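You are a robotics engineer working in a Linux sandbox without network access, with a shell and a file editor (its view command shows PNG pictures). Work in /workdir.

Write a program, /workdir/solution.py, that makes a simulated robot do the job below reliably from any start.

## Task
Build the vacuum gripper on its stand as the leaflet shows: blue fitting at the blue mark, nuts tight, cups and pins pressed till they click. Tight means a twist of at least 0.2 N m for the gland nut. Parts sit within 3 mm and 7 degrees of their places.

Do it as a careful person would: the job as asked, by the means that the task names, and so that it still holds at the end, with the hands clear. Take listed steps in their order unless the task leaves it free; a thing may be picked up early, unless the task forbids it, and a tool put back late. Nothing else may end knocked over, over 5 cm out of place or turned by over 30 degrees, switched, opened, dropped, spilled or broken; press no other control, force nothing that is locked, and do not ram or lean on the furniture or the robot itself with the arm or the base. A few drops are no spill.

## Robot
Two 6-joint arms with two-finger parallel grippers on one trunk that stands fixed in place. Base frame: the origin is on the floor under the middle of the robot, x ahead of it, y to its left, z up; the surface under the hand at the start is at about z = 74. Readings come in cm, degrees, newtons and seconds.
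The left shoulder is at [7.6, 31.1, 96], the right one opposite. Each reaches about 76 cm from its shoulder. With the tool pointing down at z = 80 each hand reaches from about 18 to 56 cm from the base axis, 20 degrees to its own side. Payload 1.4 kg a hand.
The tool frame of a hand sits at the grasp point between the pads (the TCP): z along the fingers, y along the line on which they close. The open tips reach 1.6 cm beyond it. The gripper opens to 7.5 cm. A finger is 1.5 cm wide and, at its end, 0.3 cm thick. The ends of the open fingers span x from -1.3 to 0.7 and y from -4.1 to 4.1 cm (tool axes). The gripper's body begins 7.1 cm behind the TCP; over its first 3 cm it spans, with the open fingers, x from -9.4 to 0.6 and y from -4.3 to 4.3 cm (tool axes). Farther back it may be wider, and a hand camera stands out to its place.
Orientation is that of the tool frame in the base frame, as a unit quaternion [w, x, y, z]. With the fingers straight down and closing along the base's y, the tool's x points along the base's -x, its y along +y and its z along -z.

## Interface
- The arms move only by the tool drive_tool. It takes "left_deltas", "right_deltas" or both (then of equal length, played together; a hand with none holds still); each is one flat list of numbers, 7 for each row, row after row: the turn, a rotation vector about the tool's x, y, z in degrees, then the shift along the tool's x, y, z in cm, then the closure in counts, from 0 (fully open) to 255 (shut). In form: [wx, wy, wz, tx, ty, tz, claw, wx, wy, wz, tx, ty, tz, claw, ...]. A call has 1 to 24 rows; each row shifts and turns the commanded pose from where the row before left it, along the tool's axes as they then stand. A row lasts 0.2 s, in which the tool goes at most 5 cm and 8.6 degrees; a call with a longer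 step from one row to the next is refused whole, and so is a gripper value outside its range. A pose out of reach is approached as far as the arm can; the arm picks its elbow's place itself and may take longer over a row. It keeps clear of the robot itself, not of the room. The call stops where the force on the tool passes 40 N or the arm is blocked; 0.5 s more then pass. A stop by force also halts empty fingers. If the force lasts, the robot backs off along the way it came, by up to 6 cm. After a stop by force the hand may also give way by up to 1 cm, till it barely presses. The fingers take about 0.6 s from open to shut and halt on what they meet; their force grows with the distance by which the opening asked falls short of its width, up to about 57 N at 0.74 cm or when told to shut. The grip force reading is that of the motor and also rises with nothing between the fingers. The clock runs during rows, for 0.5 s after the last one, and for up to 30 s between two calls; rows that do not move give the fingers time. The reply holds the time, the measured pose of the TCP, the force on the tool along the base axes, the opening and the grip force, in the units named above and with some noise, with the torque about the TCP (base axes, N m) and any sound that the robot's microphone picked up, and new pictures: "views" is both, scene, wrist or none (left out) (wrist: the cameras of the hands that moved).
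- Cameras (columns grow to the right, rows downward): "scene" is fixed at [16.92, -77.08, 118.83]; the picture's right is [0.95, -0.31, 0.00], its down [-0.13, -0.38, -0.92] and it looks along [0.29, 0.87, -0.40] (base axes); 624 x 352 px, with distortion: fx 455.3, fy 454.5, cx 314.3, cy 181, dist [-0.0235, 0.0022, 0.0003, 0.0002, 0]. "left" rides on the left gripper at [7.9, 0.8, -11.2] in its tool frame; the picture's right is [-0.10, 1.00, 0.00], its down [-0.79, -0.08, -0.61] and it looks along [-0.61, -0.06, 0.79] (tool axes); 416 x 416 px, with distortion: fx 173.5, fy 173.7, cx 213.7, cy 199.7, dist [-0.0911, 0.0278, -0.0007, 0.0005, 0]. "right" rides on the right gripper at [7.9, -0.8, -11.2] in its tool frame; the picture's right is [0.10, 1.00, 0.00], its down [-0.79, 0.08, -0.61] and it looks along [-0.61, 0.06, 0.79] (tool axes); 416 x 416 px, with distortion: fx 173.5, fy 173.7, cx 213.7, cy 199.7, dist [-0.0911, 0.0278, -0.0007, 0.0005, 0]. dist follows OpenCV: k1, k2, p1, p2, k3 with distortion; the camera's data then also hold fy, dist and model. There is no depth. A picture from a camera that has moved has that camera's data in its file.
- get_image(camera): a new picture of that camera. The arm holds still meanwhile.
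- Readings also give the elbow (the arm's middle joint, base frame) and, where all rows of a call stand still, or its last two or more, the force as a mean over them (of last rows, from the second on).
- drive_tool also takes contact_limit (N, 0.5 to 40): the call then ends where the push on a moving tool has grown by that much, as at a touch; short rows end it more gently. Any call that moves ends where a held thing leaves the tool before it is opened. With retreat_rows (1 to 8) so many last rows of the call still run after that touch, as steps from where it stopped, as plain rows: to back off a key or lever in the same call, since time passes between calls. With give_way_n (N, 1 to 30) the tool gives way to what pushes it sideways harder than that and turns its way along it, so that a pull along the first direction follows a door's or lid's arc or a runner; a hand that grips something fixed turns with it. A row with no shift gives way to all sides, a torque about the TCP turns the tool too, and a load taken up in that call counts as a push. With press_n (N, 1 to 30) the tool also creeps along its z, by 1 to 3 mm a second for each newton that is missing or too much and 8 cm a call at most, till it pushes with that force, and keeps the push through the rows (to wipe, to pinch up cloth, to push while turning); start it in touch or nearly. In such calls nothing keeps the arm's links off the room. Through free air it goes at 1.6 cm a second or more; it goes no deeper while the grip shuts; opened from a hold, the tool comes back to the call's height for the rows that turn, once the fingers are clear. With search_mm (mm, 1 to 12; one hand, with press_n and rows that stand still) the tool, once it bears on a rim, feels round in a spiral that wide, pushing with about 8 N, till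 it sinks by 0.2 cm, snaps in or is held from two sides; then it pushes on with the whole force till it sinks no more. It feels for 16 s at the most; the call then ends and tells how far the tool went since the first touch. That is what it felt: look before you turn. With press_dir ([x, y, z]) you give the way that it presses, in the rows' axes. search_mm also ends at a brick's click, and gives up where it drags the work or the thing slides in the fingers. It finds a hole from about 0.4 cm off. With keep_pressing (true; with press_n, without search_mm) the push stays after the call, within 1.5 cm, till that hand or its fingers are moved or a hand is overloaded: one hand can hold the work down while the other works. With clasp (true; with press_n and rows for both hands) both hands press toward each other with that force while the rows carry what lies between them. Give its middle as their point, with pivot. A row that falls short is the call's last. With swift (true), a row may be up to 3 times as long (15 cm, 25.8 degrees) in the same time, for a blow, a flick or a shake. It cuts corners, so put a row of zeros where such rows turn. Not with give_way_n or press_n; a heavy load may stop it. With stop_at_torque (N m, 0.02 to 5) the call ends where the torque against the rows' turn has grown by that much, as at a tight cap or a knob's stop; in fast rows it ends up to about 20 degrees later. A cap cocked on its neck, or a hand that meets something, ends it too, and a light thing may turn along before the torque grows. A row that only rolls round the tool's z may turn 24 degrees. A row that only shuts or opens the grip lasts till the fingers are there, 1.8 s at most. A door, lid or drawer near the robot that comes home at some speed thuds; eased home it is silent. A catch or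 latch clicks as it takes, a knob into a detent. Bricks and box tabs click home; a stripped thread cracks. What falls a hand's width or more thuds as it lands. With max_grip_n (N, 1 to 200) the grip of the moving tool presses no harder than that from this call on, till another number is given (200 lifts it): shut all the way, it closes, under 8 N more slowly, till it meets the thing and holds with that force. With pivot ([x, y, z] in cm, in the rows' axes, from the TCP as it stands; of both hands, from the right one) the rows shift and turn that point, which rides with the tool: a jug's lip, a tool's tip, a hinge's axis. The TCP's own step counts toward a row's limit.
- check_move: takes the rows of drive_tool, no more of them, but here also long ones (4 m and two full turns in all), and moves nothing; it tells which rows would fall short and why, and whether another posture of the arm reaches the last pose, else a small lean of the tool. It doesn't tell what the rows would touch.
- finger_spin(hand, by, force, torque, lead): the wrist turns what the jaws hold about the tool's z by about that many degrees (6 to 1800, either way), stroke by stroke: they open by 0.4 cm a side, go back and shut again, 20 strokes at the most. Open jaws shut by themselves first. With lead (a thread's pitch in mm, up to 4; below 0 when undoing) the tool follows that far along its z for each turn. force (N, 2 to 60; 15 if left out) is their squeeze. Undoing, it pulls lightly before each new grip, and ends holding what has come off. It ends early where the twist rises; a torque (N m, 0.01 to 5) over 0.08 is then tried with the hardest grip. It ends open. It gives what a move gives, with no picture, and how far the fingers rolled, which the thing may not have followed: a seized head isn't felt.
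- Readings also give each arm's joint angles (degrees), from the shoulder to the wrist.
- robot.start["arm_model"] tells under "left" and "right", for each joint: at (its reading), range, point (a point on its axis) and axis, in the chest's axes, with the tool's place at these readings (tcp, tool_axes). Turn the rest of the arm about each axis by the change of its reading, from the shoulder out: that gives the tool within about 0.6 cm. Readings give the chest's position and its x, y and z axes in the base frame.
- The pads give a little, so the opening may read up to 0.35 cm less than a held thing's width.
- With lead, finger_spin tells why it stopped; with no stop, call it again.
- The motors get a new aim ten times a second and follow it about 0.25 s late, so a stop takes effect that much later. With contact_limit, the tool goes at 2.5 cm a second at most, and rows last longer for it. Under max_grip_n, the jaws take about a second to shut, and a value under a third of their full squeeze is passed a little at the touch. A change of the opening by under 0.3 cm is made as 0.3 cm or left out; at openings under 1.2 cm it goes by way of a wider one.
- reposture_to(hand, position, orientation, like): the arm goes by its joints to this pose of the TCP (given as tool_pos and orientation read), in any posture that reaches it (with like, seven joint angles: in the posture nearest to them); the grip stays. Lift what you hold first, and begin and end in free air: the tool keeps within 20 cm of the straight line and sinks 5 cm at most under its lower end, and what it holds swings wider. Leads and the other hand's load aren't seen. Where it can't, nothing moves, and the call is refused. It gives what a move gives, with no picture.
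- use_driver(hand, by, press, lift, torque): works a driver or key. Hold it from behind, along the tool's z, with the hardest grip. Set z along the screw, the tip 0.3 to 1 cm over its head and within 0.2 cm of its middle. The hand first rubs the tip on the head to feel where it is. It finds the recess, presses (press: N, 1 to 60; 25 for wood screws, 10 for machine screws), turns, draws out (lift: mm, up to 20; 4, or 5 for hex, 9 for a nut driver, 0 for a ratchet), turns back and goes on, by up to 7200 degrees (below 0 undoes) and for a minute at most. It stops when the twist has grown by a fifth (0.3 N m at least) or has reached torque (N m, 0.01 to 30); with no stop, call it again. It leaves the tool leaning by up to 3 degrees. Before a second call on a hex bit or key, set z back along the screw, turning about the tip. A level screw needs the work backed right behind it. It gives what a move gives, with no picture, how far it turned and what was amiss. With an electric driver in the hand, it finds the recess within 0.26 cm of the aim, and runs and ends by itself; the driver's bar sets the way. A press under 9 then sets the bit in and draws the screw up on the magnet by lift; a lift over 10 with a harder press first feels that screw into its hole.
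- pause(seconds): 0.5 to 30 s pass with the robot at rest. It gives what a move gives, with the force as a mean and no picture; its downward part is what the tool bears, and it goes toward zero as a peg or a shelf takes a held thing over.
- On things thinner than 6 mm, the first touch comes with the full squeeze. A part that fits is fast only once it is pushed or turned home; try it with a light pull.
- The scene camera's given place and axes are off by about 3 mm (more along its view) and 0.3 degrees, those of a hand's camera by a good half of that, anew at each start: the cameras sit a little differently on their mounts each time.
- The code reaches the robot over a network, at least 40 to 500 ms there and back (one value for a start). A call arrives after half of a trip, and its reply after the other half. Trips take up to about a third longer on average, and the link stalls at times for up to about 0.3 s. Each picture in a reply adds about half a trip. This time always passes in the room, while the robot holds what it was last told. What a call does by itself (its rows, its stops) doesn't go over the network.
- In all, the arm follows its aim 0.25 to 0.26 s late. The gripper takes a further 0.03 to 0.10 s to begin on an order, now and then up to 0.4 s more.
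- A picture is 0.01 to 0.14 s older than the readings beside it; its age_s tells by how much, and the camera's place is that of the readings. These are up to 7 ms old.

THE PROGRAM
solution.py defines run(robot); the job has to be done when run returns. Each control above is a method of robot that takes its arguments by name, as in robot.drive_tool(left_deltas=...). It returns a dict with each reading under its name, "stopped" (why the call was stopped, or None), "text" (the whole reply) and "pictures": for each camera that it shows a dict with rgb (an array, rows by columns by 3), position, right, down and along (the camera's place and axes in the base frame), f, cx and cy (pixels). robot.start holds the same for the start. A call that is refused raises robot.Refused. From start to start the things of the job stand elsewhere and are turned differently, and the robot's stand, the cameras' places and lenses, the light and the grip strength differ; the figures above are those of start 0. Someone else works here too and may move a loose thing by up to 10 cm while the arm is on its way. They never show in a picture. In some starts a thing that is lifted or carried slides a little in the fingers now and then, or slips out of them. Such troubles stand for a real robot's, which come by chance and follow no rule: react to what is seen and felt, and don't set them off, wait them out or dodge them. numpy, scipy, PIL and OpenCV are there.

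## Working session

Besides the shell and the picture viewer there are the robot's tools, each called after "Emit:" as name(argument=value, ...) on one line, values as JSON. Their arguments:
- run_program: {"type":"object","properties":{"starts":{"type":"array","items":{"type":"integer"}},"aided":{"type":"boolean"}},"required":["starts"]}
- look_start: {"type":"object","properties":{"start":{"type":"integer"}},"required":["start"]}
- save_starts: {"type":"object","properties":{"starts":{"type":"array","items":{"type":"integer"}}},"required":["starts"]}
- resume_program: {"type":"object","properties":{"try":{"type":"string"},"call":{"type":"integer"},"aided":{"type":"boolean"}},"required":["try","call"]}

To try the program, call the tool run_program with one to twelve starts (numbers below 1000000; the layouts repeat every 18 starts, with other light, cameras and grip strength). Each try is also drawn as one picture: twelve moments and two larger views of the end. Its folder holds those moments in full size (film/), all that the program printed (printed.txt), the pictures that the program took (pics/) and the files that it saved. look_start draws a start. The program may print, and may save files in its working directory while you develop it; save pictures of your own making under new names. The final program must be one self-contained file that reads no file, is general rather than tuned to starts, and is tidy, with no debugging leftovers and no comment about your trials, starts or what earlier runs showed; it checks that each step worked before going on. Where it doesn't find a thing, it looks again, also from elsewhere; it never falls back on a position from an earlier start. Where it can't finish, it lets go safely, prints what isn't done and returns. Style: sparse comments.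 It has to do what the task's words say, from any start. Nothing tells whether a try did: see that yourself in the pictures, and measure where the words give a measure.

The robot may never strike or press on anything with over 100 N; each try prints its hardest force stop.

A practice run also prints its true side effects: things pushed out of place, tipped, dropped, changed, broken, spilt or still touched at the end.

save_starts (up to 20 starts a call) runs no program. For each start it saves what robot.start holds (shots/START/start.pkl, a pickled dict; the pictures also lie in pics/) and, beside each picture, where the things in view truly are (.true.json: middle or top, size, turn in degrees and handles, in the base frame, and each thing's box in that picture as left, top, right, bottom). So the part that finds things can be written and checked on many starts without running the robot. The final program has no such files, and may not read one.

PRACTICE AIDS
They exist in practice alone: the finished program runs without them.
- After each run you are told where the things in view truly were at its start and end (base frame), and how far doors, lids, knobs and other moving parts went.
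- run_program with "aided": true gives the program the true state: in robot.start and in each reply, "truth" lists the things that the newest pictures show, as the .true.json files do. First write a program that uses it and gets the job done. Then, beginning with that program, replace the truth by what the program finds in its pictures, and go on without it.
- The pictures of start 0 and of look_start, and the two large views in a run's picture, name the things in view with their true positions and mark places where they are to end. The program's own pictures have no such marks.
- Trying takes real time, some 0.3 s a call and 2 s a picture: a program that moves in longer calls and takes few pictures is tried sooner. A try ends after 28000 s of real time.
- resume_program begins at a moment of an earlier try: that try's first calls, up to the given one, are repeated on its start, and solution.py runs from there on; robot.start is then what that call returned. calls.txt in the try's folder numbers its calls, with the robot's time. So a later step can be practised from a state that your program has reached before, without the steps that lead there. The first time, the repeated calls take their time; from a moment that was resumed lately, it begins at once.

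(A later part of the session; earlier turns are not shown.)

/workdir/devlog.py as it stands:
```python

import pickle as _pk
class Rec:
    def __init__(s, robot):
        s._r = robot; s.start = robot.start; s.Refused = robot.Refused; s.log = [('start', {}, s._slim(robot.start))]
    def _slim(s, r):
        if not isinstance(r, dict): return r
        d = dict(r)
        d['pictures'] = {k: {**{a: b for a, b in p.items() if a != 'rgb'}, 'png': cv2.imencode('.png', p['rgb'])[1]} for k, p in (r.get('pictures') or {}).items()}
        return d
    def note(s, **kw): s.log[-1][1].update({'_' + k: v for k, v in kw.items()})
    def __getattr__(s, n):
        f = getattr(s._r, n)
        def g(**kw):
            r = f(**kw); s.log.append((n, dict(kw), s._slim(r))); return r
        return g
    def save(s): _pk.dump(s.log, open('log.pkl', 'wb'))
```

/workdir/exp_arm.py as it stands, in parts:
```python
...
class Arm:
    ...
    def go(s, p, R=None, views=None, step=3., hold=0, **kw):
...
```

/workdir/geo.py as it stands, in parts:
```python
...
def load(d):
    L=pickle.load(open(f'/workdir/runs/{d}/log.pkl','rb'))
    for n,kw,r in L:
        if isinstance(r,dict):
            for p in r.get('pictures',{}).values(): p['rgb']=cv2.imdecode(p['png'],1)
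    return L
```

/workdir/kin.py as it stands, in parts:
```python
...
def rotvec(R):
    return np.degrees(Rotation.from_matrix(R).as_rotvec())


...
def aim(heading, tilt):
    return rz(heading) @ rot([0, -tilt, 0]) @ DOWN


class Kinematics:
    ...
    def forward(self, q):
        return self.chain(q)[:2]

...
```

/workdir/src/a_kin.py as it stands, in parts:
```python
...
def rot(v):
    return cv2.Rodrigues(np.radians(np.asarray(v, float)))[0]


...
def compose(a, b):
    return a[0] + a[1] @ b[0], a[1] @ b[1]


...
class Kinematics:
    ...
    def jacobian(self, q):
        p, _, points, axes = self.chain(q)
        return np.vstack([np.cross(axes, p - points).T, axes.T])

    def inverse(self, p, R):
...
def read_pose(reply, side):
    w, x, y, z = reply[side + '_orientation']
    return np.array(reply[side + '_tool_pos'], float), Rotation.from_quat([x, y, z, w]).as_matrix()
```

```bash
cd /workdir && sed -n '/>> mount/,$p' runs/007_start5/o.txt | head -85 | cut -c1-170; tail -1 runs/007_start5/o.txt | cut -c1-20
```

```text
>> mount @16 45s
17 r 13r [25.13 -42.04 98.10] F[4 -2 2] T-0.05 w7.49/0  
18 r 2r [25.81 -42.00 98.13] F[-3 1 -2] T-0.05 w7.49/0  
19 l 2r [26.56 42.35 98.07] F[-2 -1 -2] T0.11 w4.99/0  
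20 l 14r [25.76 5.69 86.03] F[-3 4 0] T-0.09 w4.99/0  
21 l 7r [26.25 5.12 80.10] F[-0 -0 2] T-0.08 w4.99/0  
    look [.08 .02 .00] s93/54 m65/260
22 l 6r [26.05 5.47 76.13] F[0 -0 3] T-0.04 w4.99/0  
    look [.01 .03 -.02] s92/46 m60/281
23 l 2r [26.06 5.49 76.10] F[-2 3 4] T-0.07 w2.98/59  
24 l 3r manifold[-2.20 -15.73 3.20][.5 -.6 29.9] F[-0 0 -7] T-0.03 w2.98/59  
    look [.01 -.04 .01] s91/60 m75/246 manifold[-2.15 -15.77 3.22][-1.5 -.6 29.6]75/246
25 l 5r manifold[-1.86 -15.56 9.89][-1.5 -.8 29.6] F[1 -1 -7] T-0.06 w2.98/58  
26 l 5r manifold[.20 .08 10.29][.3 -1.0 2.2] F[-6 6 -4] T0.04 w2.98/59  
27 l 5r manifold[-.64 -.60 5.74][-1.2 .7 -1.2] F[1 0 -1] T0.03 w2.98/58  
    look [.10 .05 -.03] s96/88 m78/246 manifold[-.69 -.50 5.71][-1.1 .7 -1.0]78/246
28 l 4r manifold[-.13 -.05 3.70][-.3 .4 -1.1] F[3 -1 -2] T-0.09 w2.98/59  
    look [-.00 -.01 -.05] s95/86 m76/242 manifold[-.12 -.05 3.64][-.4 .5 -1.1]76/242
29 l 2r manifold[-.04 -.01 3.64][-.3 .4 -1.2] F[-6 6 -3] T-0.07 w2.98/59  
30 l 2r manifold[.12 .13 3.76][-.0 .1 -1.2] F[-6 7 -3] T-0.05 w2.98/58  
31 l 2r manifold[-.03 -.03 3.66][-.3 .4 -1.2] F[5 -4 -4] T-0.06 w2.98/59  
32 l 2r manifold[-.05 -.04 3.66][-.3 .4 -1.2] F[-3 2 -5] T-0.07 w2.98/58  
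33 l 2r manifold[.06 .06 3.72][-.1 .2 -1.2] F[-1 1 -4] T-0.04 w2.98/58  
34 l 2r manifold[.06 .06 3.73][-.1 .2 -1.2] F[5 -4 -5] T-0.05 w2.98/59  
35 l 8r contact=7 manifold[-.07 -.13 3.39][-.3 .4 -1.3] F[3 -2 1] T-0.07 w2.98/58 stopped in row 7 (left hand): the force on the tool changed by as much as was asked; the
    look [-.00 -.00 .01] s93/88 m77/244 manifold[-.07 -.13 3.39][-.3 .5 -1.2]77/244
36 l 2r [41.90 3.39 79.45] F[2 -2 0] T-0.02 w4.99/0  
37 l 3r [42.11 3.17 83.03] F[1 -1 -3] T-0.07 w4.99/0  
    look [.03 -.00 -.00] s95/84 m49/265 manifold[-.16 -.03 3.48][-5.3 2.6 .4]49/265
>> fit filter 3.08 @37 99s
>> pick left filter 10 15 @37 100s
38 l 2r [42.00 3.25 82.88] F[5 -4 -2] T-0.07 w2.59/0  
39 l 3r [42.10 3.14 85.92] F[1 -1 -2] T-0.07 w2.59/0  
40 l 14r [32.79 40.63 86.56] F[4 1 -0] T-0.03 w2.59/0  
41 l 5r [34.12 40.91 82.33] F[-1 -1 2] T-0.02 w2.59/0  
    look [-.10 -.05 -.08] r95/82 manifold[.06 .15 2.89][-.8 .3 .3]58/2
42 l 6r [34.12 40.82 78.11] F[1 2 2] T-0.01 w2.59/0  
    look [-.01 .08 -.01] r93/74 manifold[.06 .15 2.90][-.8 .3 .3]0/0
43 l 2r [34.00 40.79 77.91] F[2 2 0] T-0.01 w2.59/0  
44 l 2r [33.98 40.77 77.87] F[1 1 0] T-0.01 w0.80/59  
    look [.02 -.00 .02] r91/74 manifold[.06 .15 2.90][-.8 .3 .3]0/0
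46 l 6r filter[-38.06 -7.21 2.32][-.2 -2.4] F[-1 -0 -3] T0.00 w0.80/58  
    look [-.05 -.06 .01] r96/77 filter[-38.00 -7.25 2.32][-.2 -3.0]93/9
47 l 3r filter[-38.13 -7.06 6.66][-.1 -3.5] F[-1 0 -3] T0.01 w0.80/59  
48 l 15r filter[3.45 -.24 7.88][-2.1 -1.9] F[-6 5 -1] T-0.08 w0.80/58  
49 l 4r filter[2.83 -.46 5.03][-.2 -.9] F[-0 0 2] T-0.06 w0.80/59  
    look [-.09 -.12 .05] s95/96 b94/44 m19/179 filter[2.97 -.54 5.07][-.5 -1.3]97/6
50 l 6r filter[3.24 .10 3.38][.1 -.6] F[-6 5 -0] T-0.02 w0.80/59  
    look [.09 .07 .04] s94/97 b93/44 m17/194 filter[3.18 .20 3.42][-.2 -1.3]63/9
51 l 2r filter[3.00 .08 3.19][-.0 -1.0] F[-6 4 -0] T-0.05 w0.80/58  
52 l 2r filter[3.10 .10 3.27][-.1 -1.1] F[-5 4 -1] T-0.06 w0.80/59  
53 l 2r filter[3.13 .05 3.26][-.1 -1.1] F[2 -2 -0] T-0.08 w0.80/59  
54 l 2r filter[3.11 .00 3.24][-.0 -1.0] F[6 -6 -1] T-0.05 w0.80/59  
55 l 2r filter[3.11 -.00 3.25][-.0 -1.0] F[6 -5 -1] T-0.07 w0.80/59  
56 l 2r filter[2.98 -.07 3.31][.1 -1.0] F[4 -2 -3] T-0.05 w0.80/59  
57 l 6r contact=6 filter[2.92 -.16 3.22][.2 -.8] F[-6 5 0] T0.00 w0.80/58 stopped in row 6 (left hand): the force on the tool changed by as much as was asked; the command
    look [.00 .09 -.01] s93/102 b93/43 m16/176 filter[2.83 -.15 3.20][.1 -1.2]94/7
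58 l 2r [41.60 .43 81.90] F[3 -2 -0] T-0.05 w1.98/0  
    look [.06 -.02 .08] s93/103 b92/43 m27/193 filter[3.08 .00 .70][.0 .0]0/0
59 l 5r [41.98 .03 86.62] F[1 -0 -4] T-0.07 w1.98/0  
    look [.05 .06 .00] s95/85 b94/46 m32/165 filter[3.08 -.00 .70][.0 .0]0/0
>> fit filter 9.23 @59 153s
>> pick left filter 10 20 @59 154s
60 l 2r [41.92 .22 86.68] F[0 1 -3] T-0.06 w2.59/0  
61 l 14r [31.98 36.79 86.38] F[4 1 0] T0.08 w2.59/0  
62 l 5r [32.80 36.91 82.21] F[3 0 -0] T0.08 w2.59/0  
    look [-.01 .03 .00] s88/21 r95/79 m20/20 filter[3.08 .00 .70][.0 .0]0/0
63 l 6r [32.85 36.99 78.04] F[-0 -1 3] T0.05 w2.59/0  
    look [.02 -.03 .01] s78/18 r89/74 filter[3.08 .00 .70][.0 .0]0/0
64 l 2r [32.60 36.94 77.87] F[3 0 -0] T0.09 w2.59/0  
65 l 2r [32.69 36.91 77.93] F[3 1 -4] T0.03 w2.59/0  
66 l 2r [32.84 37.00 78.01] F[-1 -1 -1] T0.05 w0.80/58  
    look [-.00 -.02 .01] s76/18 r89/75 filter[3.08 .00 .70][.0 .0]0/0
68 l 6r filter[-34.06 -8.73 2.66][.2 -4.0] F[0 0 -5] T0.04 w0.80/58  
    look [.02 .07 .03] s86/21 r95/77 m16/20 filter[-34.14 -8.68 2.68][.4 -5.1]91/12
69 l 3r filter[-34.23 -8.57 6.50][.4 -5.3] F[0 -0 -3] T0.05 w0.80/58  
70 l 17r filter[9.68 -.59 7.41][-2.5 -3.1] F[-8 7 -1] T-0.11 w0.80/58  
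71 l 4r filter[8.86 -.53 5.14][-.3 -2.6] F[-8 7 0] T-0.07 w0.80/59  
    look [-.02 -.06 .05] s96/83 b94/57 m32/148 filter[8.94 -.54 5.18][-.8 -3.8]88/12
72 l 6r filter[9.31 .58 3.44][-.3 -1.7] F[-8 9 1] T0.02 w0.80/59  
    look [-.03 .02 .01] s96/86 b94/58 m33/154 filter[9.29 .55 3.44][-.5 -2.2]96/8
73 l 3r filter[9.00 .10 2.99][-.1 -1.7] F[4 -4 0] T-0.01 w0.80/58  
74 l 2r filter[9.22 -.04 3.36][-.1 -1.7] F[-3 3 -2] T-0.05 w0.80/59  
    look [.09 .09 .04] s96/88 b94/57 m33/147 filter[9.14 .07 3.38][-.4 -2.5]68/10
76 l 2r filter[9.21 .09 3.48][-.5 -2.6] F[-2 2 -1] T-0.04 w0.80/59  
END 1355s manifold[.
```

```bash
cd /workdir && export OMP_NUM_THREADS=1 && cat > cmdlog.py <<'E'
import sys;sys.path.insert(0,'src')
from a_kin import *
import pickle
np.set_printoptions(precision=2,suppress=True,linewidth=200,sign=' ',floatmode='fixed')
def cmds(d):
    L=pickle.load(open(f'runs/{d}/log.pkl','rb'));K={s:Kinematics(L[0][2],s) for s in('left','right')};C={s:read_pose(L[0][2],s) for s in K};ok={s:True for s in K}
    for i,(n,kw,r) in enumerate(L):
        for s in K:
            if s+'_deltas' in kw:
                rows=np.reshape(kw[s+'_deltas'],(-1,7));path=[C[s]]
                for row in rows: path.append(compose(path[-1],(row[3:6],rot(row[:3]))))
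                C[s]=path[-1];m=read_pose(r,s)
                if r['stopped']: C[s]=m;ok[s]=False
                yield i,s,K[s],path,m,r,ok[s]
if __name__=='__main__':
    prev=None
    for i,s,k,path,m,r,ok in cmds(sys.argv[1]):
        if int(sys.argv[2])<=i<=int(sys.argv[3]):
            q=k.inverse(*m);qc=k.inverse(*path[-1]);J=k.jacobian(q);tau=J.T@np.r_[np.array(r[s+'_ft_force'])/100,r[s+'_wrist_torque']]
            print(i,s[0],'dcmd',path[-1][0]-path[0][0],'err',m[0]-path[-1][0],'dq',(q-prev)[:5] if prev is not None else '','qerr',(q-qc)[:5],'tau',tau[:4]);prev=q
E
python cmdlog.py 007_start5 20 35;python cmdlog.py 007_start5 48 57; python - <<'E'
import pickle
L=pickle.load(open('/workdir/runs/007_start5/log.pkl','rb'));print(L[57][2]['stopped']);print([l[2].get('clock') for l in L[48:60]])
E
```

```text
20 l dcmd [ -1.48 -37.43 -11.85] err [-0.18  0.30  0.00] dq  qerr [-0.28 -0.31  0.51  0.25 -0.63] tau [ 0.17  0.47  1.75  1.33]
21 l dcmd [ 0.37 -0.38 -6.02] err [-0.13  0.03  0.09] dq [  0.25   7.43   3.90 -11.69   0.66] qerr [ 0.09 -0.13 -0.01  0.35 -0.31] tau [ 0.19 -0.66 -0.37  0.12]
22 l dcmd [-0.23  0.20 -4.09] err [-0.13  0.08  0.22] dq [ 0.00  4.89  3.06 -7.85 -0.04] qerr [ 0.19 -0.27 -0.11  0.75  0.03] tau [ 0.14 -0.85 -0.50  0.09]
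23 l dcmd [ 0.00  0.00  0.00] err [-0.12  0.08  0.20] dq [-0.15  0.05 -0.03 -0.01 -0.26] qerr [ 0.04 -0.23 -0.13  0.74 -0.23] tau [ 0.38  0.05  2.19  1.56]
24 l dcmd [ 0.02  0.07  3.99] err [ 0.02 -0.11 -0.54] dq [-0.07 -4.76 -1.41  5.45  0.07] qerr [ 0.06  0.57  0.50 -1.42 -0.16] tau [ 0.03  2.24  1.40 -0.18]
25 l dcmd [ 0.09  0.05  6.68] err [ 0.24 -0.36 -0.56] dq [-0.23 -6.62 -7.15 13.62 -0.07] qerr [-0.01  0.84  0.07 -1.44 -0.22] tau [ 0.09  2.03  0.86 -0.69]
26 l dcmd [15.66 -1.57 -0.06] err [ 0.30 -0.64 -0.21] dq [-11.07  23.89 -39.89  14.51   0.50] qerr [-0.04  0.70 -0.95 -0.97 -0.74] tau [-0.60  2.55  3.33  2.07]
27 l dcmd [-0.14  0.25 -4.71] err [-0.23 -0.25 -0.06] dq [ 0.26  1.83  7.47 -7.23  0.23] qerr [ 0.02  0.07 -0.13  0.08 -1.02] tau [-0.25  0.39  0.13 -0.06]
28 l dcmd [ 0.46 -0.67 -1.93] err [-0.28 -0.16 -0.13] dq [ 0.31  2.44  0.21 -3.46  0.32] qerr [ 0.08  0.29 -0.32  0.54 -0.92] tau [-0.31  0.47 -0.48 -0.73]
29 l dcmd [ 0.05 -0.11  0.13] err [-0.29 -0.13 -0.26] dq [ 0.05  0.07 -0.12 -0.07 -0.01] qerr [ 0.07  0.18  0.21  0.02 -0.92] tau [-0.39  2.78  3.35  1.89]
30 l dcmd [ 0.01 -0.03  0.13] err [-0.18 -0.24 -0.27] dq [ 0.02 -0.02 -0.29 -0.04 -0.01] qerr [ 0.07  0.21  0.14 -0.29 -0.93] tau [-0.69  2.73  3.53  2.08]
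31 l dcmd [-0.13  0.13  0.01] err [-0.19 -0.24 -0.36] dq [ 0.00 -0.04  0.29  0.09  0.01] qerr [ 0.09  0.63 -0.39  0.17 -0.92] tau [ 0.06  0.67 -1.02 -1.41]
32 l dcmd [ 0.03 -0.02  0.11] err [-0.22 -0.20 -0.45] dq [-0.02 -0.05  0.05  0.00 -0.00] qerr [ 0.08  0.58 -0.09 -0.09 -0.92] tau [ 0.20  2.64  2.33  0.90]
33 l dcmd [ 0.04 -0.04  0.11] err [-0.16 -0.27 -0.48] dq [ 0.01 -0.07 -0.09 -0.18 -0.01] qerr [ 0.09  0.47  0.16 -0.57 -0.93] tau [-0.13  1.95  1.30  0.22]
34 l dcmd [-0.06  0.07  0.04] err [-0.10 -0.33 -0.52] dq [ 0.00 -0.01 -0.01  0.02  0.00] qerr [ 0.10  0.71 -0.22 -0.44 -0.92] tau [ 0.02  1.19 -0.83 -1.58]
35 l dcmd [ 0.01  0.00 -1.50] err [-0.30 -0.22  0.59] dq [ 0.05  0.15  0.69 -0.49  0.01] qerr [ 0.16 -0.41 -0.74  1.56 -0.90] tau [-0.11 -1.09 -1.36 -0.84]
48 l dcmd [  6.51 -41.60   0.98] err [ 0.30  0.05  0.19] dq  qerr [-0.03 -0.88  1.16 -1.50  0.65] tau [ 0.22  1.04  2.47  1.90]
49 l dcmd [ 0.14  0.30 -2.76] err [-0.03  0.23  0.09] dq [-0.01  2.30  2.48 -2.89  0.93] qerr [-0.05 -0.68  1.00 -0.52  0.36] tau [ 0.02 -0.75 -0.32  0.15]
50 l dcmd [ 0.54 -0.14 -1.67] err [ 0.15  0.12  0.12] dq [-0.35  3.66 -2.70 -0.13 -0.03] qerr [ 0.06 -0.71  1.02 -0.99  0.87] tau [ 0.14  1.13  2.61  2.02]
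51 l dcmd [-0.20  0.10 -0.06] err [ 0.24  0.17  0.06] dq [-0.09 -0.18  0.60 -0.23 -0.14] qerr [-0.09 -0.39  0.57 -0.67  0.72] tau [ 0.39  1.12  2.28  1.70]
52 l dcmd [-0.07 -0.08  0.16] err [ 0.30  0.15  0.01] dq [ 0.12 -0.03 -0.19  0.14  0.09] qerr [-0.10 -0.31  0.54 -0.82  0.78] tau [ 0.10  1.04  2.00  1.44]
53 l dcmd [-0.10  0.02  0.08] err [ 0.34  0.07 -0.06] dq [ 0.10 -0.03  0.03  0.00  0.01] qerr [-0.05 -0.06  0.27 -0.79  0.78] tau [ 0.01 -0.21 -0.83 -0.75]
54 l dcmd [-0.05  0.05  0.09] err [ 0.32  0.04 -0.13] dq [ 0.01 -0.07  0.10  0.07 -0.06] qerr [-0.03  0.10  0.14 -0.73  0.73] tau [ 0.12 -0.64 -2.46 -2.20]
55 l dcmd [-0.00  0.03  0.10] err [ 0.31  0.01 -0.23] dq [ 0.01 -0.03  0.02  0.00  0.00] qerr [ 0.01  0.20  0.18 -0.87  0.74] tau [-0.02 -0.48 -2.15 -1.95]
56 l dcmd [ 0.01  0.03  0.09] err [ 0.26  0.11 -0.27] dq [-0.06 -0.27  0.36 -0.04  0.08] qerr [-0.02  0.04  0.57 -1.04  0.82] tau [-0.32  0.55 -0.69 -1.04]
57 l dcmd [-0.01 -0.01 -0.80] err [ 0.13  0.24  0.30] dq [-0.00  0.23  0.11  0.17 -0.04] qerr [-0.04 -0.29 -0.22  0.58  0.78] tau [-0.15  0.98  2.43  1.92]
stopped in row 6 (left hand): the force on the tool changed by as much as was asked; the commanded pose now lies on the row's line, as far along as the tool got
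[97.2, 98.7, 101.0, 102.5, 103.6, 104.7, 105.8, 107.0, 108.1, 110.1, 111.7, 113.7]
```

```bash
cd /workdir && cat > exp_id.py <<'E'
def run(robot):
    robot = Rec(robot)
    A = {h: Arm(robot, h) for h in ('left', 'right')}
    A['left'].go([40, 25, 86], aim(0, 15)); A['right'].go([50, -25, 86], aim(0, 20), hold=2)
    Q = {h: a.k.inverse(a.p, a.R) for h, a in A.items()}
    def step(dq, n=1, hold=0):
        kw = {}
        for h, a in A.items():
            path = [a.k.forward(Q[h] + np.array(dq) * i / n) for i in range(n + 1)]; Q[h] = Q[h] + dq
            kw[h + '_deltas'] = [float(x) for u, v in zip(path, path[1:]) for x in (*rotvec(u[1].T @ v[1]), *(u[1].T @ (v[0] - u[0])), 0)] + [0.] * 7 * hold
        robot.drive_tool(**kw); robot.note(Q=dict(Q))
    Z = np.zeros(6)
    step(Z); step(Z, hold=10)
    for j, d in ((1, .3), (2, .3), (3, .8), (4, .8)):
        for s in (1, 1, 1, 1, -1, -1, -1, -1): step(np.eye(6)[j] * d * s)
        step(Z, hold=10)
    robot.save()
E
cat kin.py devlog.py exp_arm.py exp_id.py > solution.py
```

```text
(no output)
```

Emit:
run_program(starts=[5], aided=true)

```text
start 5: the program ran to its end; ended at 52 s after 40 calls; force stops 0; side effects: none; picture: runs/008_start5/film.png
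truly, at the start (base frame, cm): gripper manifold middle [25.1, 4.5, 75.5], turned -60.0 degrees; bronze filter middle [34.2, 40.3, 76.4], turned -109.0 degrees; cup stem middle [42.7, 37.4, 77.3], turned -109.0 degrees; bronze filter middle [32.9, 36.5, 76.4], turned -109.0 degrees; cup stem middle [41.4, 33.6, 77.3], turned -109.0 degrees; bronze filter middle [31.6, 32.7, 76.4], turned -109.0 degrees; cup stem middle [40.1, 29.8, 77.3], turned -109.0 degrees; bronze filter middle [30.3, 28.9, 76.4], turned -109.0 degrees; cup stem middle [38.8, 26.0, 77.3], turned -109.0 degrees; gland nut middle [36.7, -18.3, 75.5], turned -76.0 degrees; suction cup middle [42.4, -16.9, 75.8], turned -76.0 degrees; gland nut middle [37.9, -22.9, 75.5], turned -76.0 degrees; suction cup middle [43.5, -21.6, 75.8], turned -76.0 degrees; gland nut middle [39.0, -27.6, 75.5], turned -76.0 degrees; suction cup middle [44.6, -26.2, 75.8], turned -76.0 degrees; gland nut middle [40.1, -32.3, 75.5], turned -76.0 degrees
truly, at the end (base frame, cm): gripper manifold middle [25.1, 4.5, 75.5], turned -60.0 degrees; bronze filter middle [34.2, 40.3, 76.4], turned -109.0 degrees; cup stem middle [42.7, 37.4, 77.3], turned -109.0 degrees; bronze filter middle [32.9, 36.5, 76.4], turned -109.0 degrees; cup stem middle [41.4, 33.6, 77.3], turned -109.0 degrees; bronze filter middle [31.6, 32.7, 76.4], turned -109.0 degrees; cup stem middle [40.1, 29.8, 77.3], turned -109.0 degrees; bronze filter middle [30.3, 28.9, 76.4], turned -109.0 degrees; cup stem middle [38.8, 26.0, 77.3], turned -109.0 degrees; gland nut middle [36.7, -18.3, 75.5], turned -76.0 degrees; suction cup middle [42.4, -16.9, 75.8], turned -76.0 degrees; gland nut middle [37.9, -22.9, 75.5], turned -76.0 degrees; suction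 cup middle [43.5, -21.6, 75.8], turned -76.0 degrees; gland nut middle [39.0, -27.6, 75.5], turned -76.0 degrees; suction cup middle [44.6, -26.2, 75.8], turned -76.0 degrees; gland nut middle [40.1, -32.3, 75.5], turned -76.0 degrees
```

```bash
cd /workdir && cat > t2.py <<'E'
from kin import *
import pickle
np.set_printoptions(precision=2,suppress=True,linewidth=200,sign=' ',floatmode='fixed')
L=pickle.load(open('runs/008_start5/log.pkl','rb'))
s='left';k=Kinematics(L[0][2],s);Q0=None
for n,kw,r in L:
    if '_Q' in kw:
        m=read_pose(r,s);q=k.inverse(*m);Q=kw['_Q'][s]
        if Q0 is None: Q0,q0=Q,q;e0=m[0]-k.forward(Q)[0]
        print((Q-Q0)[1:5].sum().round(1),q-q0,m[0]-k.forward(Q)[0]-e0,np.array(r[s+'_ft_force']).round().astype(int),r['clock'])
E
python t2.py
```

```text
0.0 [ 0.00  0.00  0.00  0.00  0.00  0.00] [ 0.00  0.00  0.00] [-1  1  2] 6.5
0.0 [ 0.00 -0.00  0.05 -0.05  0.00  0.00] [-0.01  0.00 -0.02] [-1 -1  2] 9.4
0.3 [ 0.17  0.06  0.16 -0.09  0.13  0.04] [-0.03 -0.07  0.07] [-3  1  2] 10.5
0.6 [ 0.21  0.19  0.53 -0.48  0.10 -0.03] [-0.06 -0.09  0.02] [ 1  0  2] 11.6
0.9 [ 0.26  0.68  0.41 -0.60  0.19  0.01] [ 0.03 -0.10 -0.03] [-3  1  2] 12.5
1.2 [ 0.31  0.78  0.48 -0.64  0.19  0.07] [ 0.03 -0.14  0.06] [-1  1  2] 13.5
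0.9 [ 0.33  0.83  0.33 -0.54  0.19  0.09] [ 0.02 -0.15 -0.08] [-5  0  0] 14.4
0.6 [ 0.28  0.77  0.08 -0.61  0.11 -0.08] [ 0.16 -0.16 -0.11] [-5  1  0] 15.3
0.3 [ 0.34  0.77 -0.07 -0.43  0.25  0.08] [ 0.12 -0.16 -0.22] [ 4  1 -3] 16.2
0.0 [ 0.10  0.28  0.09 -0.46  0.14 -0.03] [ 0.09 -0.03 -0.18] [ 6 -2 -1] 17.1
0.0 [ 0.10  0.24  0.14 -0.47  0.14 -0.03] [ 0.07 -0.03 -0.18] [ 5 -2 -1] 20.1
0.3 [ 0.31  0.24  0.42 -0.51  0.26  0.05] [ 0.08 -0.13 -0.17] [ 1  0 -1] 21.2
0.6 [ 0.32  0.03  1.23 -0.63  0.30  0.06] [-0.14 -0.08 -0.26] [ 6 -2 -1] 22.1
0.9 [ 0.14  0.16  1.08 -0.63  0.15 -0.10] [ 0.12 -0.05 -0.15] [-2  0 -1] 23.1
1.2 [ 0.12 -0.03  1.84 -0.73  0.19 -0.11] [-0.08  0.00 -0.23] [ 4 -1  0] 24.0
0.9 [ 0.36  0.09  1.48 -0.60  0.25 -0.00] [-0.14 -0.12 -0.28] [-2  0 -1] 24.9
0.6 [ 0.22  0.07  0.62 -0.56  0.12 -0.02] [ 0.20 -0.12 -0.03] [ 0  1  0] 25.9
0.3 [ 0.27  0.14  0.34 -0.56  0.28  0.00] [ 0.17 -0.11 -0.08] [-4  1 -1] 26.9
0.0 [ 0.06  0.02  0.38 -0.72  0.16 -0.09] [ 0.07  0.01 -0.15] [-2  1 -1] 27.8
0.0 [ 0.05  0.06  0.28 -0.66  0.16 -0.09] [ 0.10  0.01 -0.13] [-2 -1 -1] 30.8
0.8 [ 0.06 -0.04  0.52 -0.55  0.24 -0.09] [ 0.27  0.00 -0.16] [ 2 -2 -2] 32.0
1.6 [ 0.04  0.03  0.45  0.37  0.22 -0.09] [ 0.24  0.01 -0.17] [-3  0 -2] 33.0
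2.4 [ 0.00 -0.02  0.35  1.19  0.11 -0.10] [ 0.30 -0.01 -0.11] [-2  0 -2] 33.9
3.2 [-0.00 -0.01  0.33  1.91  0.12 -0.10] [ 0.35 -0.01 -0.11] [ 0  0 -1] 34.8
2.4 [ 0.00  0.02  0.06  2.37  0.09 -0.08] [-0.03  0.03 -0.03] [ 3 -2  0] 35.8
1.6 [ 0.16 -0.00  0.14  1.76  0.19 -0.07] [-0.16 -0.01 -0.05] [-2  0  1] 36.7
0.8 [ 0.38  0.01  0.07  1.12  0.33  0.01] [-0.20 -0.10 -0.05] [-3  1  0] 37.6
0.0 [ 0.29  0.02  0.14 -0.01  0.25  0.03] [-0.10 -0.09 -0.07] [ 3 -1  0] 38.7
0.0 [ 0.32 -0.02  0.22 -0.17  0.26 -0.06] [-0.08 -0.10 -0.08] [ 3  0  0] 41.6
0.8 [ 0.10  0.02  0.33 -0.50  0.61 -0.09] [-0.01 -0.11 -0.14] [ 2  0  1] 42.5
1.6 [ 0.08  0.02  0.37 -0.56  1.19 -0.08] [-0.02 -0.16 -0.16] [-5  1  0] 43.4
2.4 [ 0.04  0.06  0.36 -0.59  2.12 -0.12] [ 0.00 -0.10 -0.17] [ 1  0  0] 44.4
3.2 [ 0.16  0.03  0.39 -0.60  2.82 -0.20] [-0.02 -0.19 -0.18] [-4  1 -1] 45.3
2.4 [ 0.25  0.06  0.16 -0.49  2.99 -0.03] [ 0.10  0.01 -0.08] [-5  1 -1] 46.2
1.6 [ 0.04  0.14 -0.06 -0.44  2.39 -0.05] [ 0.22  0.18 -0.04] [-5  0 -1] 47.1
0.8 [ 0.10  0.13 -0.00 -0.48  1.59  0.00] [ 0.21  0.14 -0.05] [-1  0  2] 48.0
0.0 [ 0.21  0.10  0.05 -0.49  0.89 -0.03] [ 0.18  0.11 -0.06] [ 2  0  1] 49.0
0.0 [ 0.17  0.07  0.28 -0.58  0.75 -0.05] [ 0.08  0.11 -0.14] [ 2  0  1] 51.9
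```

```bash
cd /workdir && cat > t2.py <<'E'
from kin import *
import pickle
np.set_printoptions(precision=2,suppress=True,linewidth=220)
L=pickle.load(open('runs/008_start5/log.pkl','rb'))
for s in('left','right'):
    k=Kinematics(L[0][2],s);E=[];Jr=[];P=[]
    for n,kw,r in L:
        if '_Q' in kw:
            m=read_pose(r,s);Q=kw['_Q'][s];E.append(k.inverse(*m)-Q);Jr.append(np.array(r[s+'_joint angles'])[k.JOINTS]-Q);P.append(m[0]-k.forward(Q)[0])
    E=np.array(E);Jr=np.array(Jr);P=np.array(P)
    for j in range(6): print(s[0],j,' '.join('%3d'%round(100*x) for x in (E[:,j]-E[:,j].mean())))
    print('read j1',' '.join('%3d'%round(100*x) for x in (Jr[:,0]-Jr[:,0].mean())));print((E-Jr).std(0),P.std(0))
E
python t2.py
```

```text
l 0 -17 -17   1   4   9  14  17  11  17  -7  -6  14  15  -3  -4  19   5  10 -11 -12 -10 -13 -16 -17 -16  -1  21  12  15  -6  -9 -12   0   8 -13  -7   4   0
l 1  -3  -3 -27 -44 -25 -46 -10  14  43  25  21  21   0  13  -6   6   4  11  -1   3  -7   0  -5  -4  -1  -3  -2  -1  -5  -1  -1   3   0   3  11   9   7   4
l 2 -24 -19  -9  29  17  23   8 -16 -31 -16 -10 -12  39  -6  40  33 -22 -20  14   3  27  21  11   9 -18 -11 -17 -10  -2   9  13  12  15  -9 -30 -25 -20   4
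l 3  51  46  43   4  -9 -12  -3  -9   8   5   4   0 -11 -12 -22  -9  -5  -5 -21 -14 -84 -72 -70 -78  49  67  84  51  35   2  -5  -7  -9   3   7   3   2  -7
l 4 -20 -20  -8 -10  -1  -1  -1 -10   5  -6  -6   5  10  -5  -1   5  -8   8  -4  -4   4   1  -9  -8 -11  -1  13   5   6 -40 -61 -48 -58  39  59  58  69  55
l 5   4   4   8   1   5  10  12  -4  12   0   1   8   9  -6  -8   3   1   4  -5  -6  -5  -5  -6  -6  -4  -3   5   7  -2  -6  -4  -8 -17   1  -1   4   1  -1
read j1 -14 -14  -4  -4   6   6  16  16  16  -4  -4  16  16  -4  -4  16  16   6 -14 -14 -14 -14 -14 -14 -14   6  16   6  16  -4 -14 -14   6   6 -14  -4   6  -4
[0.04 0.05 0.06 0.06 0.06 0.06] [0.13 0.09 0.08]
r 0  -4  -4   1  -2   2   1   4  12  -2  -7  -2  -3  -4  -6  -5  -9  -2  -6   2 -10   3  -2 -10  -9 -11  -5   1   8   8   3   2   8  -1  25  11   3   7   5
r 1  -1   1 -29 -10 -45 -34  -5  30  48  27  23  -7  -6  -2  -7   3  -2   5  12  -5   6   5   0   0  -4   8  -4   3   3  -5  -4   4   0   1  -3   2  -1  -7
r 2  -7 -10  13 -19  50  20 -12 -35 -39  -8  -3  49  21  18  10  -2 -10 -27 -48 -18 -20 -16  20  25   3 -25   4 -27 -25  25  21  13  24   0  -1  23  -3  15
r 3  49  50  16  22  -7 -18  -8 -11  -8 -13 -13 -30 -33 -18 -22 -13 -17 -13  -5 -17 -47 -71 -113 -117  14 100  43  90  66  16  15  27  13  14  15  20   8  16
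r 4 -18 -19 -15  -8 -10 -11  -7   7  -5  -2  -3  -7  -9  -2  -3  -1  -7  -3   2 -11   9  -1  -9  -7 -12   1  -5   2   4 -43 -39 -14 -47  27  71  63  80  53
r 5   7   7  12   8  13  12  14   8   7  13   6   7  -5   3   5   1  -4   2  -3  -1   9  -5   2   4  -9 -16   0  -6  -7 -18 -10 -10  -4 -13  -9 -12   0  -7
read j1  -1  -1  -1  -1  -1  -1  -1   9  -1  -1  -1  -1  -1 -11 -11 -11  -1  -1  -1  -1  -1  -1  -1 -11 -11  -1  -1   9   9  -1   9   9  -1  29   9   9  -1  -1
[0.04 0.04 0.08 0.08 0.04 0.05] [0.18 0.07 0.1 ]
```

```bash
cd /workdir && f=runs/007_start5/o.txt; sed -i 's/stopped in row \([0-9]*\) ([a-z]* hand): the force on the tool changed.*/STOP\1/' $f; grep -n '>> fit' $f; sed -n '/>> fit stem 3.08/,/>> fit stem 9.23/p' $f | tail -n +9 | cut -c1-130 | awk 'NR<8||NR>16'; sed -n '/>> fit nut 9.23/,/>> fit cup/p' $f | tail -n +9 | head -48| cut -c1-150
```

```text
59:>> fit filter 3.08 @37 99s
91:>> fit filter 9.23 @59 153s
123:>> fit stem 3.08 @81 204s
155:>> fit stem 9.23 @102 249s
186:>> fit nut 3.08 @122 298s
372:>> fit nut 9.23 @271 657s
554:>> fit cup 3.08 @416 1139s
600:>> fit cup 9.23 @445 1239s
643:>> fit pin 6.155 @471 1354s
86 l 2r [42.73 37.94 78.35] F[-3 0 2] T-0.04 w0.67/59  
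    look [-.01 -.03 -.02] r98/88 filter[9.23 .00 .70][.0 .0]0/0
88 l 6r stem[-34.91 .89 1.18][-.4 -1.6] F[1 -0 -3] T0.01 w0.67/59  
    look [.02 -.02 -.01] s86/17 r98/88 stem[-34.88 1.00 1.20][-.5 -2.9]41/6
89 l 3r stem[-34.99 1.13 5.44][-.4 -3.3] F[0 0 -4] T0.01 w0.67/58  
90 l 13r stem[3.37 -.87 5.96][-1.5 -2.3] F[-6 6 -1] T-0.05 w0.67/59  
91 l 2r stem[3.08 -.27 5.09][-.5 -2.3] F[-2 1 1] T-0.07 w0.67/58  
99 l 7r contact=6 stem[3.09 .02 2.56][1.0 -.4] F[-0 1 4] T-0.06 w0.67/58  
    look [.04 .04 .01] s95/97 b93/44 m38/189 stem[3.04 .06 2.58][1.0 -.6]4/3
100 l 7r contact=6 stem[3.06 .04 2.36][.9 -.5] F[-7 6 -0] T-0.02 w0.67/59 STOP4
    look [-.01 .01 -.02] s91/97 b94/44 m36/183 stem[3.05 .03 2.34][.9 -.6]8/2
101 l 2r [42.54 -.14 83.01] F[-2 3 1] T-0.04 w2.18/0  
    look [.02 .00 .01] s95/96 b94/45 m40/177 stem[3.03 -.02 2.27][.7 .4]27/13
102 l 5r [42.64 -.28 87.41] F[0 -0 -3] T-0.02 w2.18/0  
    look [.03 .04 .02] s96/79 b94/47 m40/140 stem[3.03 -.02 2.27][.7 .4]23/9
>> fit stem 9.23 @102 249s
276 r 2r [38.36 -22.58 76.75] F[0 0 2] T-0.07 w4.10/0  
277 r 2r [38.19 -22.61 76.65] F[3 1 1] T-0.03 w4.10/0  
278 r 2r [38.19 -22.60 76.66] F[4 -1 -1] T-0.04 w4.10/0  
279 r 2r [38.29 -22.56 76.71] F[-2 -0 0] T-0.06 w4.10/0  
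280 r 2r [38.34 -22.56 76.72] F[-3 -1 -0] T0.00 w2.56/58  
    look [.01 .02 .01] s93/50 b98/66 m4/25 nut[3.20 -.33 12.50][1.6 1.2]0/0
282 r 6r nut[25.40 -4.15 1.36][-.0 -2.3] F[1 -0 -3] T-0.03 w2.56/59  
    look [.04 -.01 -.01] s94/48 b97/60 m6/33 nut[25.41 -4.12 1.37][-.0 -2.1]85/37
283 r 4r nut[25.33 -4.23 6.96][-.0 -2.3] F[1 -1 -3] T0.00 w2.56/59  
284 r 5r nut[9.17 -.23 9.65][.9 -2.4] F[-9 -4 -2] T0.04 w2.56/59  
285 r 2r nut[9.19 -.34 9.31][.4 -1.6] F[-7 -3 -2] T0.05 w2.56/58  
    look [-.08 .13 .03] s91/104 b91/57 m22/109 nut[9.06 -.42 9.33][.6 -1.4]89/36
286 r 6r nut[9.19 -.10 7.54][-.3 .3] F[-10 -4 -1] T-0.03 w2.56/58  
    look [.05 -.05 .04] s96/115 b92/56 m16/113 nut[9.24 -.05 7.58][-.3 .4]89/37
287 r 2r nut[9.18 .11 7.62][-.2 .2] F[-10 -4 -2] T-0.01 w2.56/59  
288 r 2r nut[9.32 -.17 7.38][-.4 .8] F[4 3 1] T-0.03 w2.56/59  
289 r 2r nut[9.19 .20 7.70][-.1 .2] F[-9 -4 -2] T-0.01 w2.56/59  
290 r 2r nut[9.41 -.19 7.31][-.4 .8] F[6 3 0] T-0.03 w2.56/59  
291 r 2r nut[9.16 .27 7.76][-.0 -.0] F[-10 -4 -2] T0.01 w2.56/59  
292 r 2r nut[9.47 -.35 7.13][-.6 1.0] F[8 5 -0] T-0.01 w2.56/59  
293 r 7r contact=6 nut[9.36 -.16 6.58][-.3 .5] F[-1 -0 2] T0.01 w2.56/59  
    look [.04 -.01 .04] s96/118 b92/58 m13/110 nut[9.37 -.12 6.62][-.2 .6]91/37
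294 r 7r contact=6 nut[9.26 -.20 6.04][.3 .8] F[-3 -0 0] T0.00 w2.56/58 STOP7
    look [-.05 .04 -.02] s96/119 b91/51 m11/109 nut[9.22 -.25 6.01][.6 1.3]79/36
295 r 15r stop_at=0.4 nut[8.98 -.49 5.89][2.6 .7] F[6 3 3] T0.05 w2.56/58  
    look [-.00 .04 .06] s92/67 m11/51 nut[8.92 -.50 5.95][2.7 .7]84/28
296 r 2r [42.63 -5.90 84.79] F[3 2 1] T0.06 w3.55/0  
297 r 16r [42.82 -6.60 84.85] F[-9 -6 -0] T-0.06 w3.55/0  
    look [.03 .02 .00] s93/101 b92/66 m16/98 nut[8.92 -.50 5.95][2.7 .7]0/48
298 r 2r [41.90 -6.43 84.48] F[10 5 -1] T-0.04 w3.55/0  
299 r 2r [41.79 -6.41 84.51] F[7 3 -0] T-0.04 w0.67/58  
300 r 15r stop_at=0.4 nut[8.93 -.21 5.92][3.1 -3.9] F[7 3 0] T0.07 w0.67/59  
    look [.03 -.08 .02] s93/77 b89/19 m7/89 nut[9.01 -.17 5.93][3.0 -3.9]0/19
301 r 2r [42.72 -5.23 84.61] F[3 1 -0] T0.04 w3.46/0  
302 r 16r [41.79 -5.86 84.87] F[-7 -4 -1] T-0.05 w3.46/0  
    look [.03 -.02 -.01] s95/100 b92/62 m16/107 nut[9.01 -.17 5.93][3.0 -3.9]0/45
303 r 2r [42.33 -5.93 84.82] F[-9 -5 0] T-0.06 w3.46/0  
304 r 2r [42.33 -6.07 84.84] F[-5 -3 0] T-0.03 w0.38/58  
305 r 15r stop_at=0.4 nut[9.34 -.47 5.87][-1.2 -4.8] F[5 1 7] T0.11 w0.38/59  
306 r 2r [42.71 -5.96 84.67] F[-3 -2 1] T0.06 w3.49/0  
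307 r 16r [42.85 -6.18 84.71] F[-9 -6 -1] T-0.04 w3.49/0  
    look [.01 -.02 -.01] s93/101 b92/60 m11/109 nut[9.34 -.47 5.87][-1.2 -4.8]0/53
308 r 2r [42.06 -6.63 84.40] F[10 5 -1] T-0.04 w3.49/0  
309 r 2r [42.02 -6.53 84.53] F[2 1 -0] T-0.03 w0.67/59  
310 r 15r stop_at=0.4 nut[9.13 -.61 5.71][-3.0 -1.8] F[6 2 2] T0.08 w0.67/58  
311 r 2r [42.20 -5.84 84.39] F[3 1 -1] T0.04 w3.46/0  
312 r 16r [42.67 -6.63 84.62] F[-8 -4 -0] T-0.07 w3.46/0  
    look [.01 -.02 .01] s93/100 b92/62 m11/107 nut[9.13 -.61 5.71][-3.0 -1.8]4/43
```

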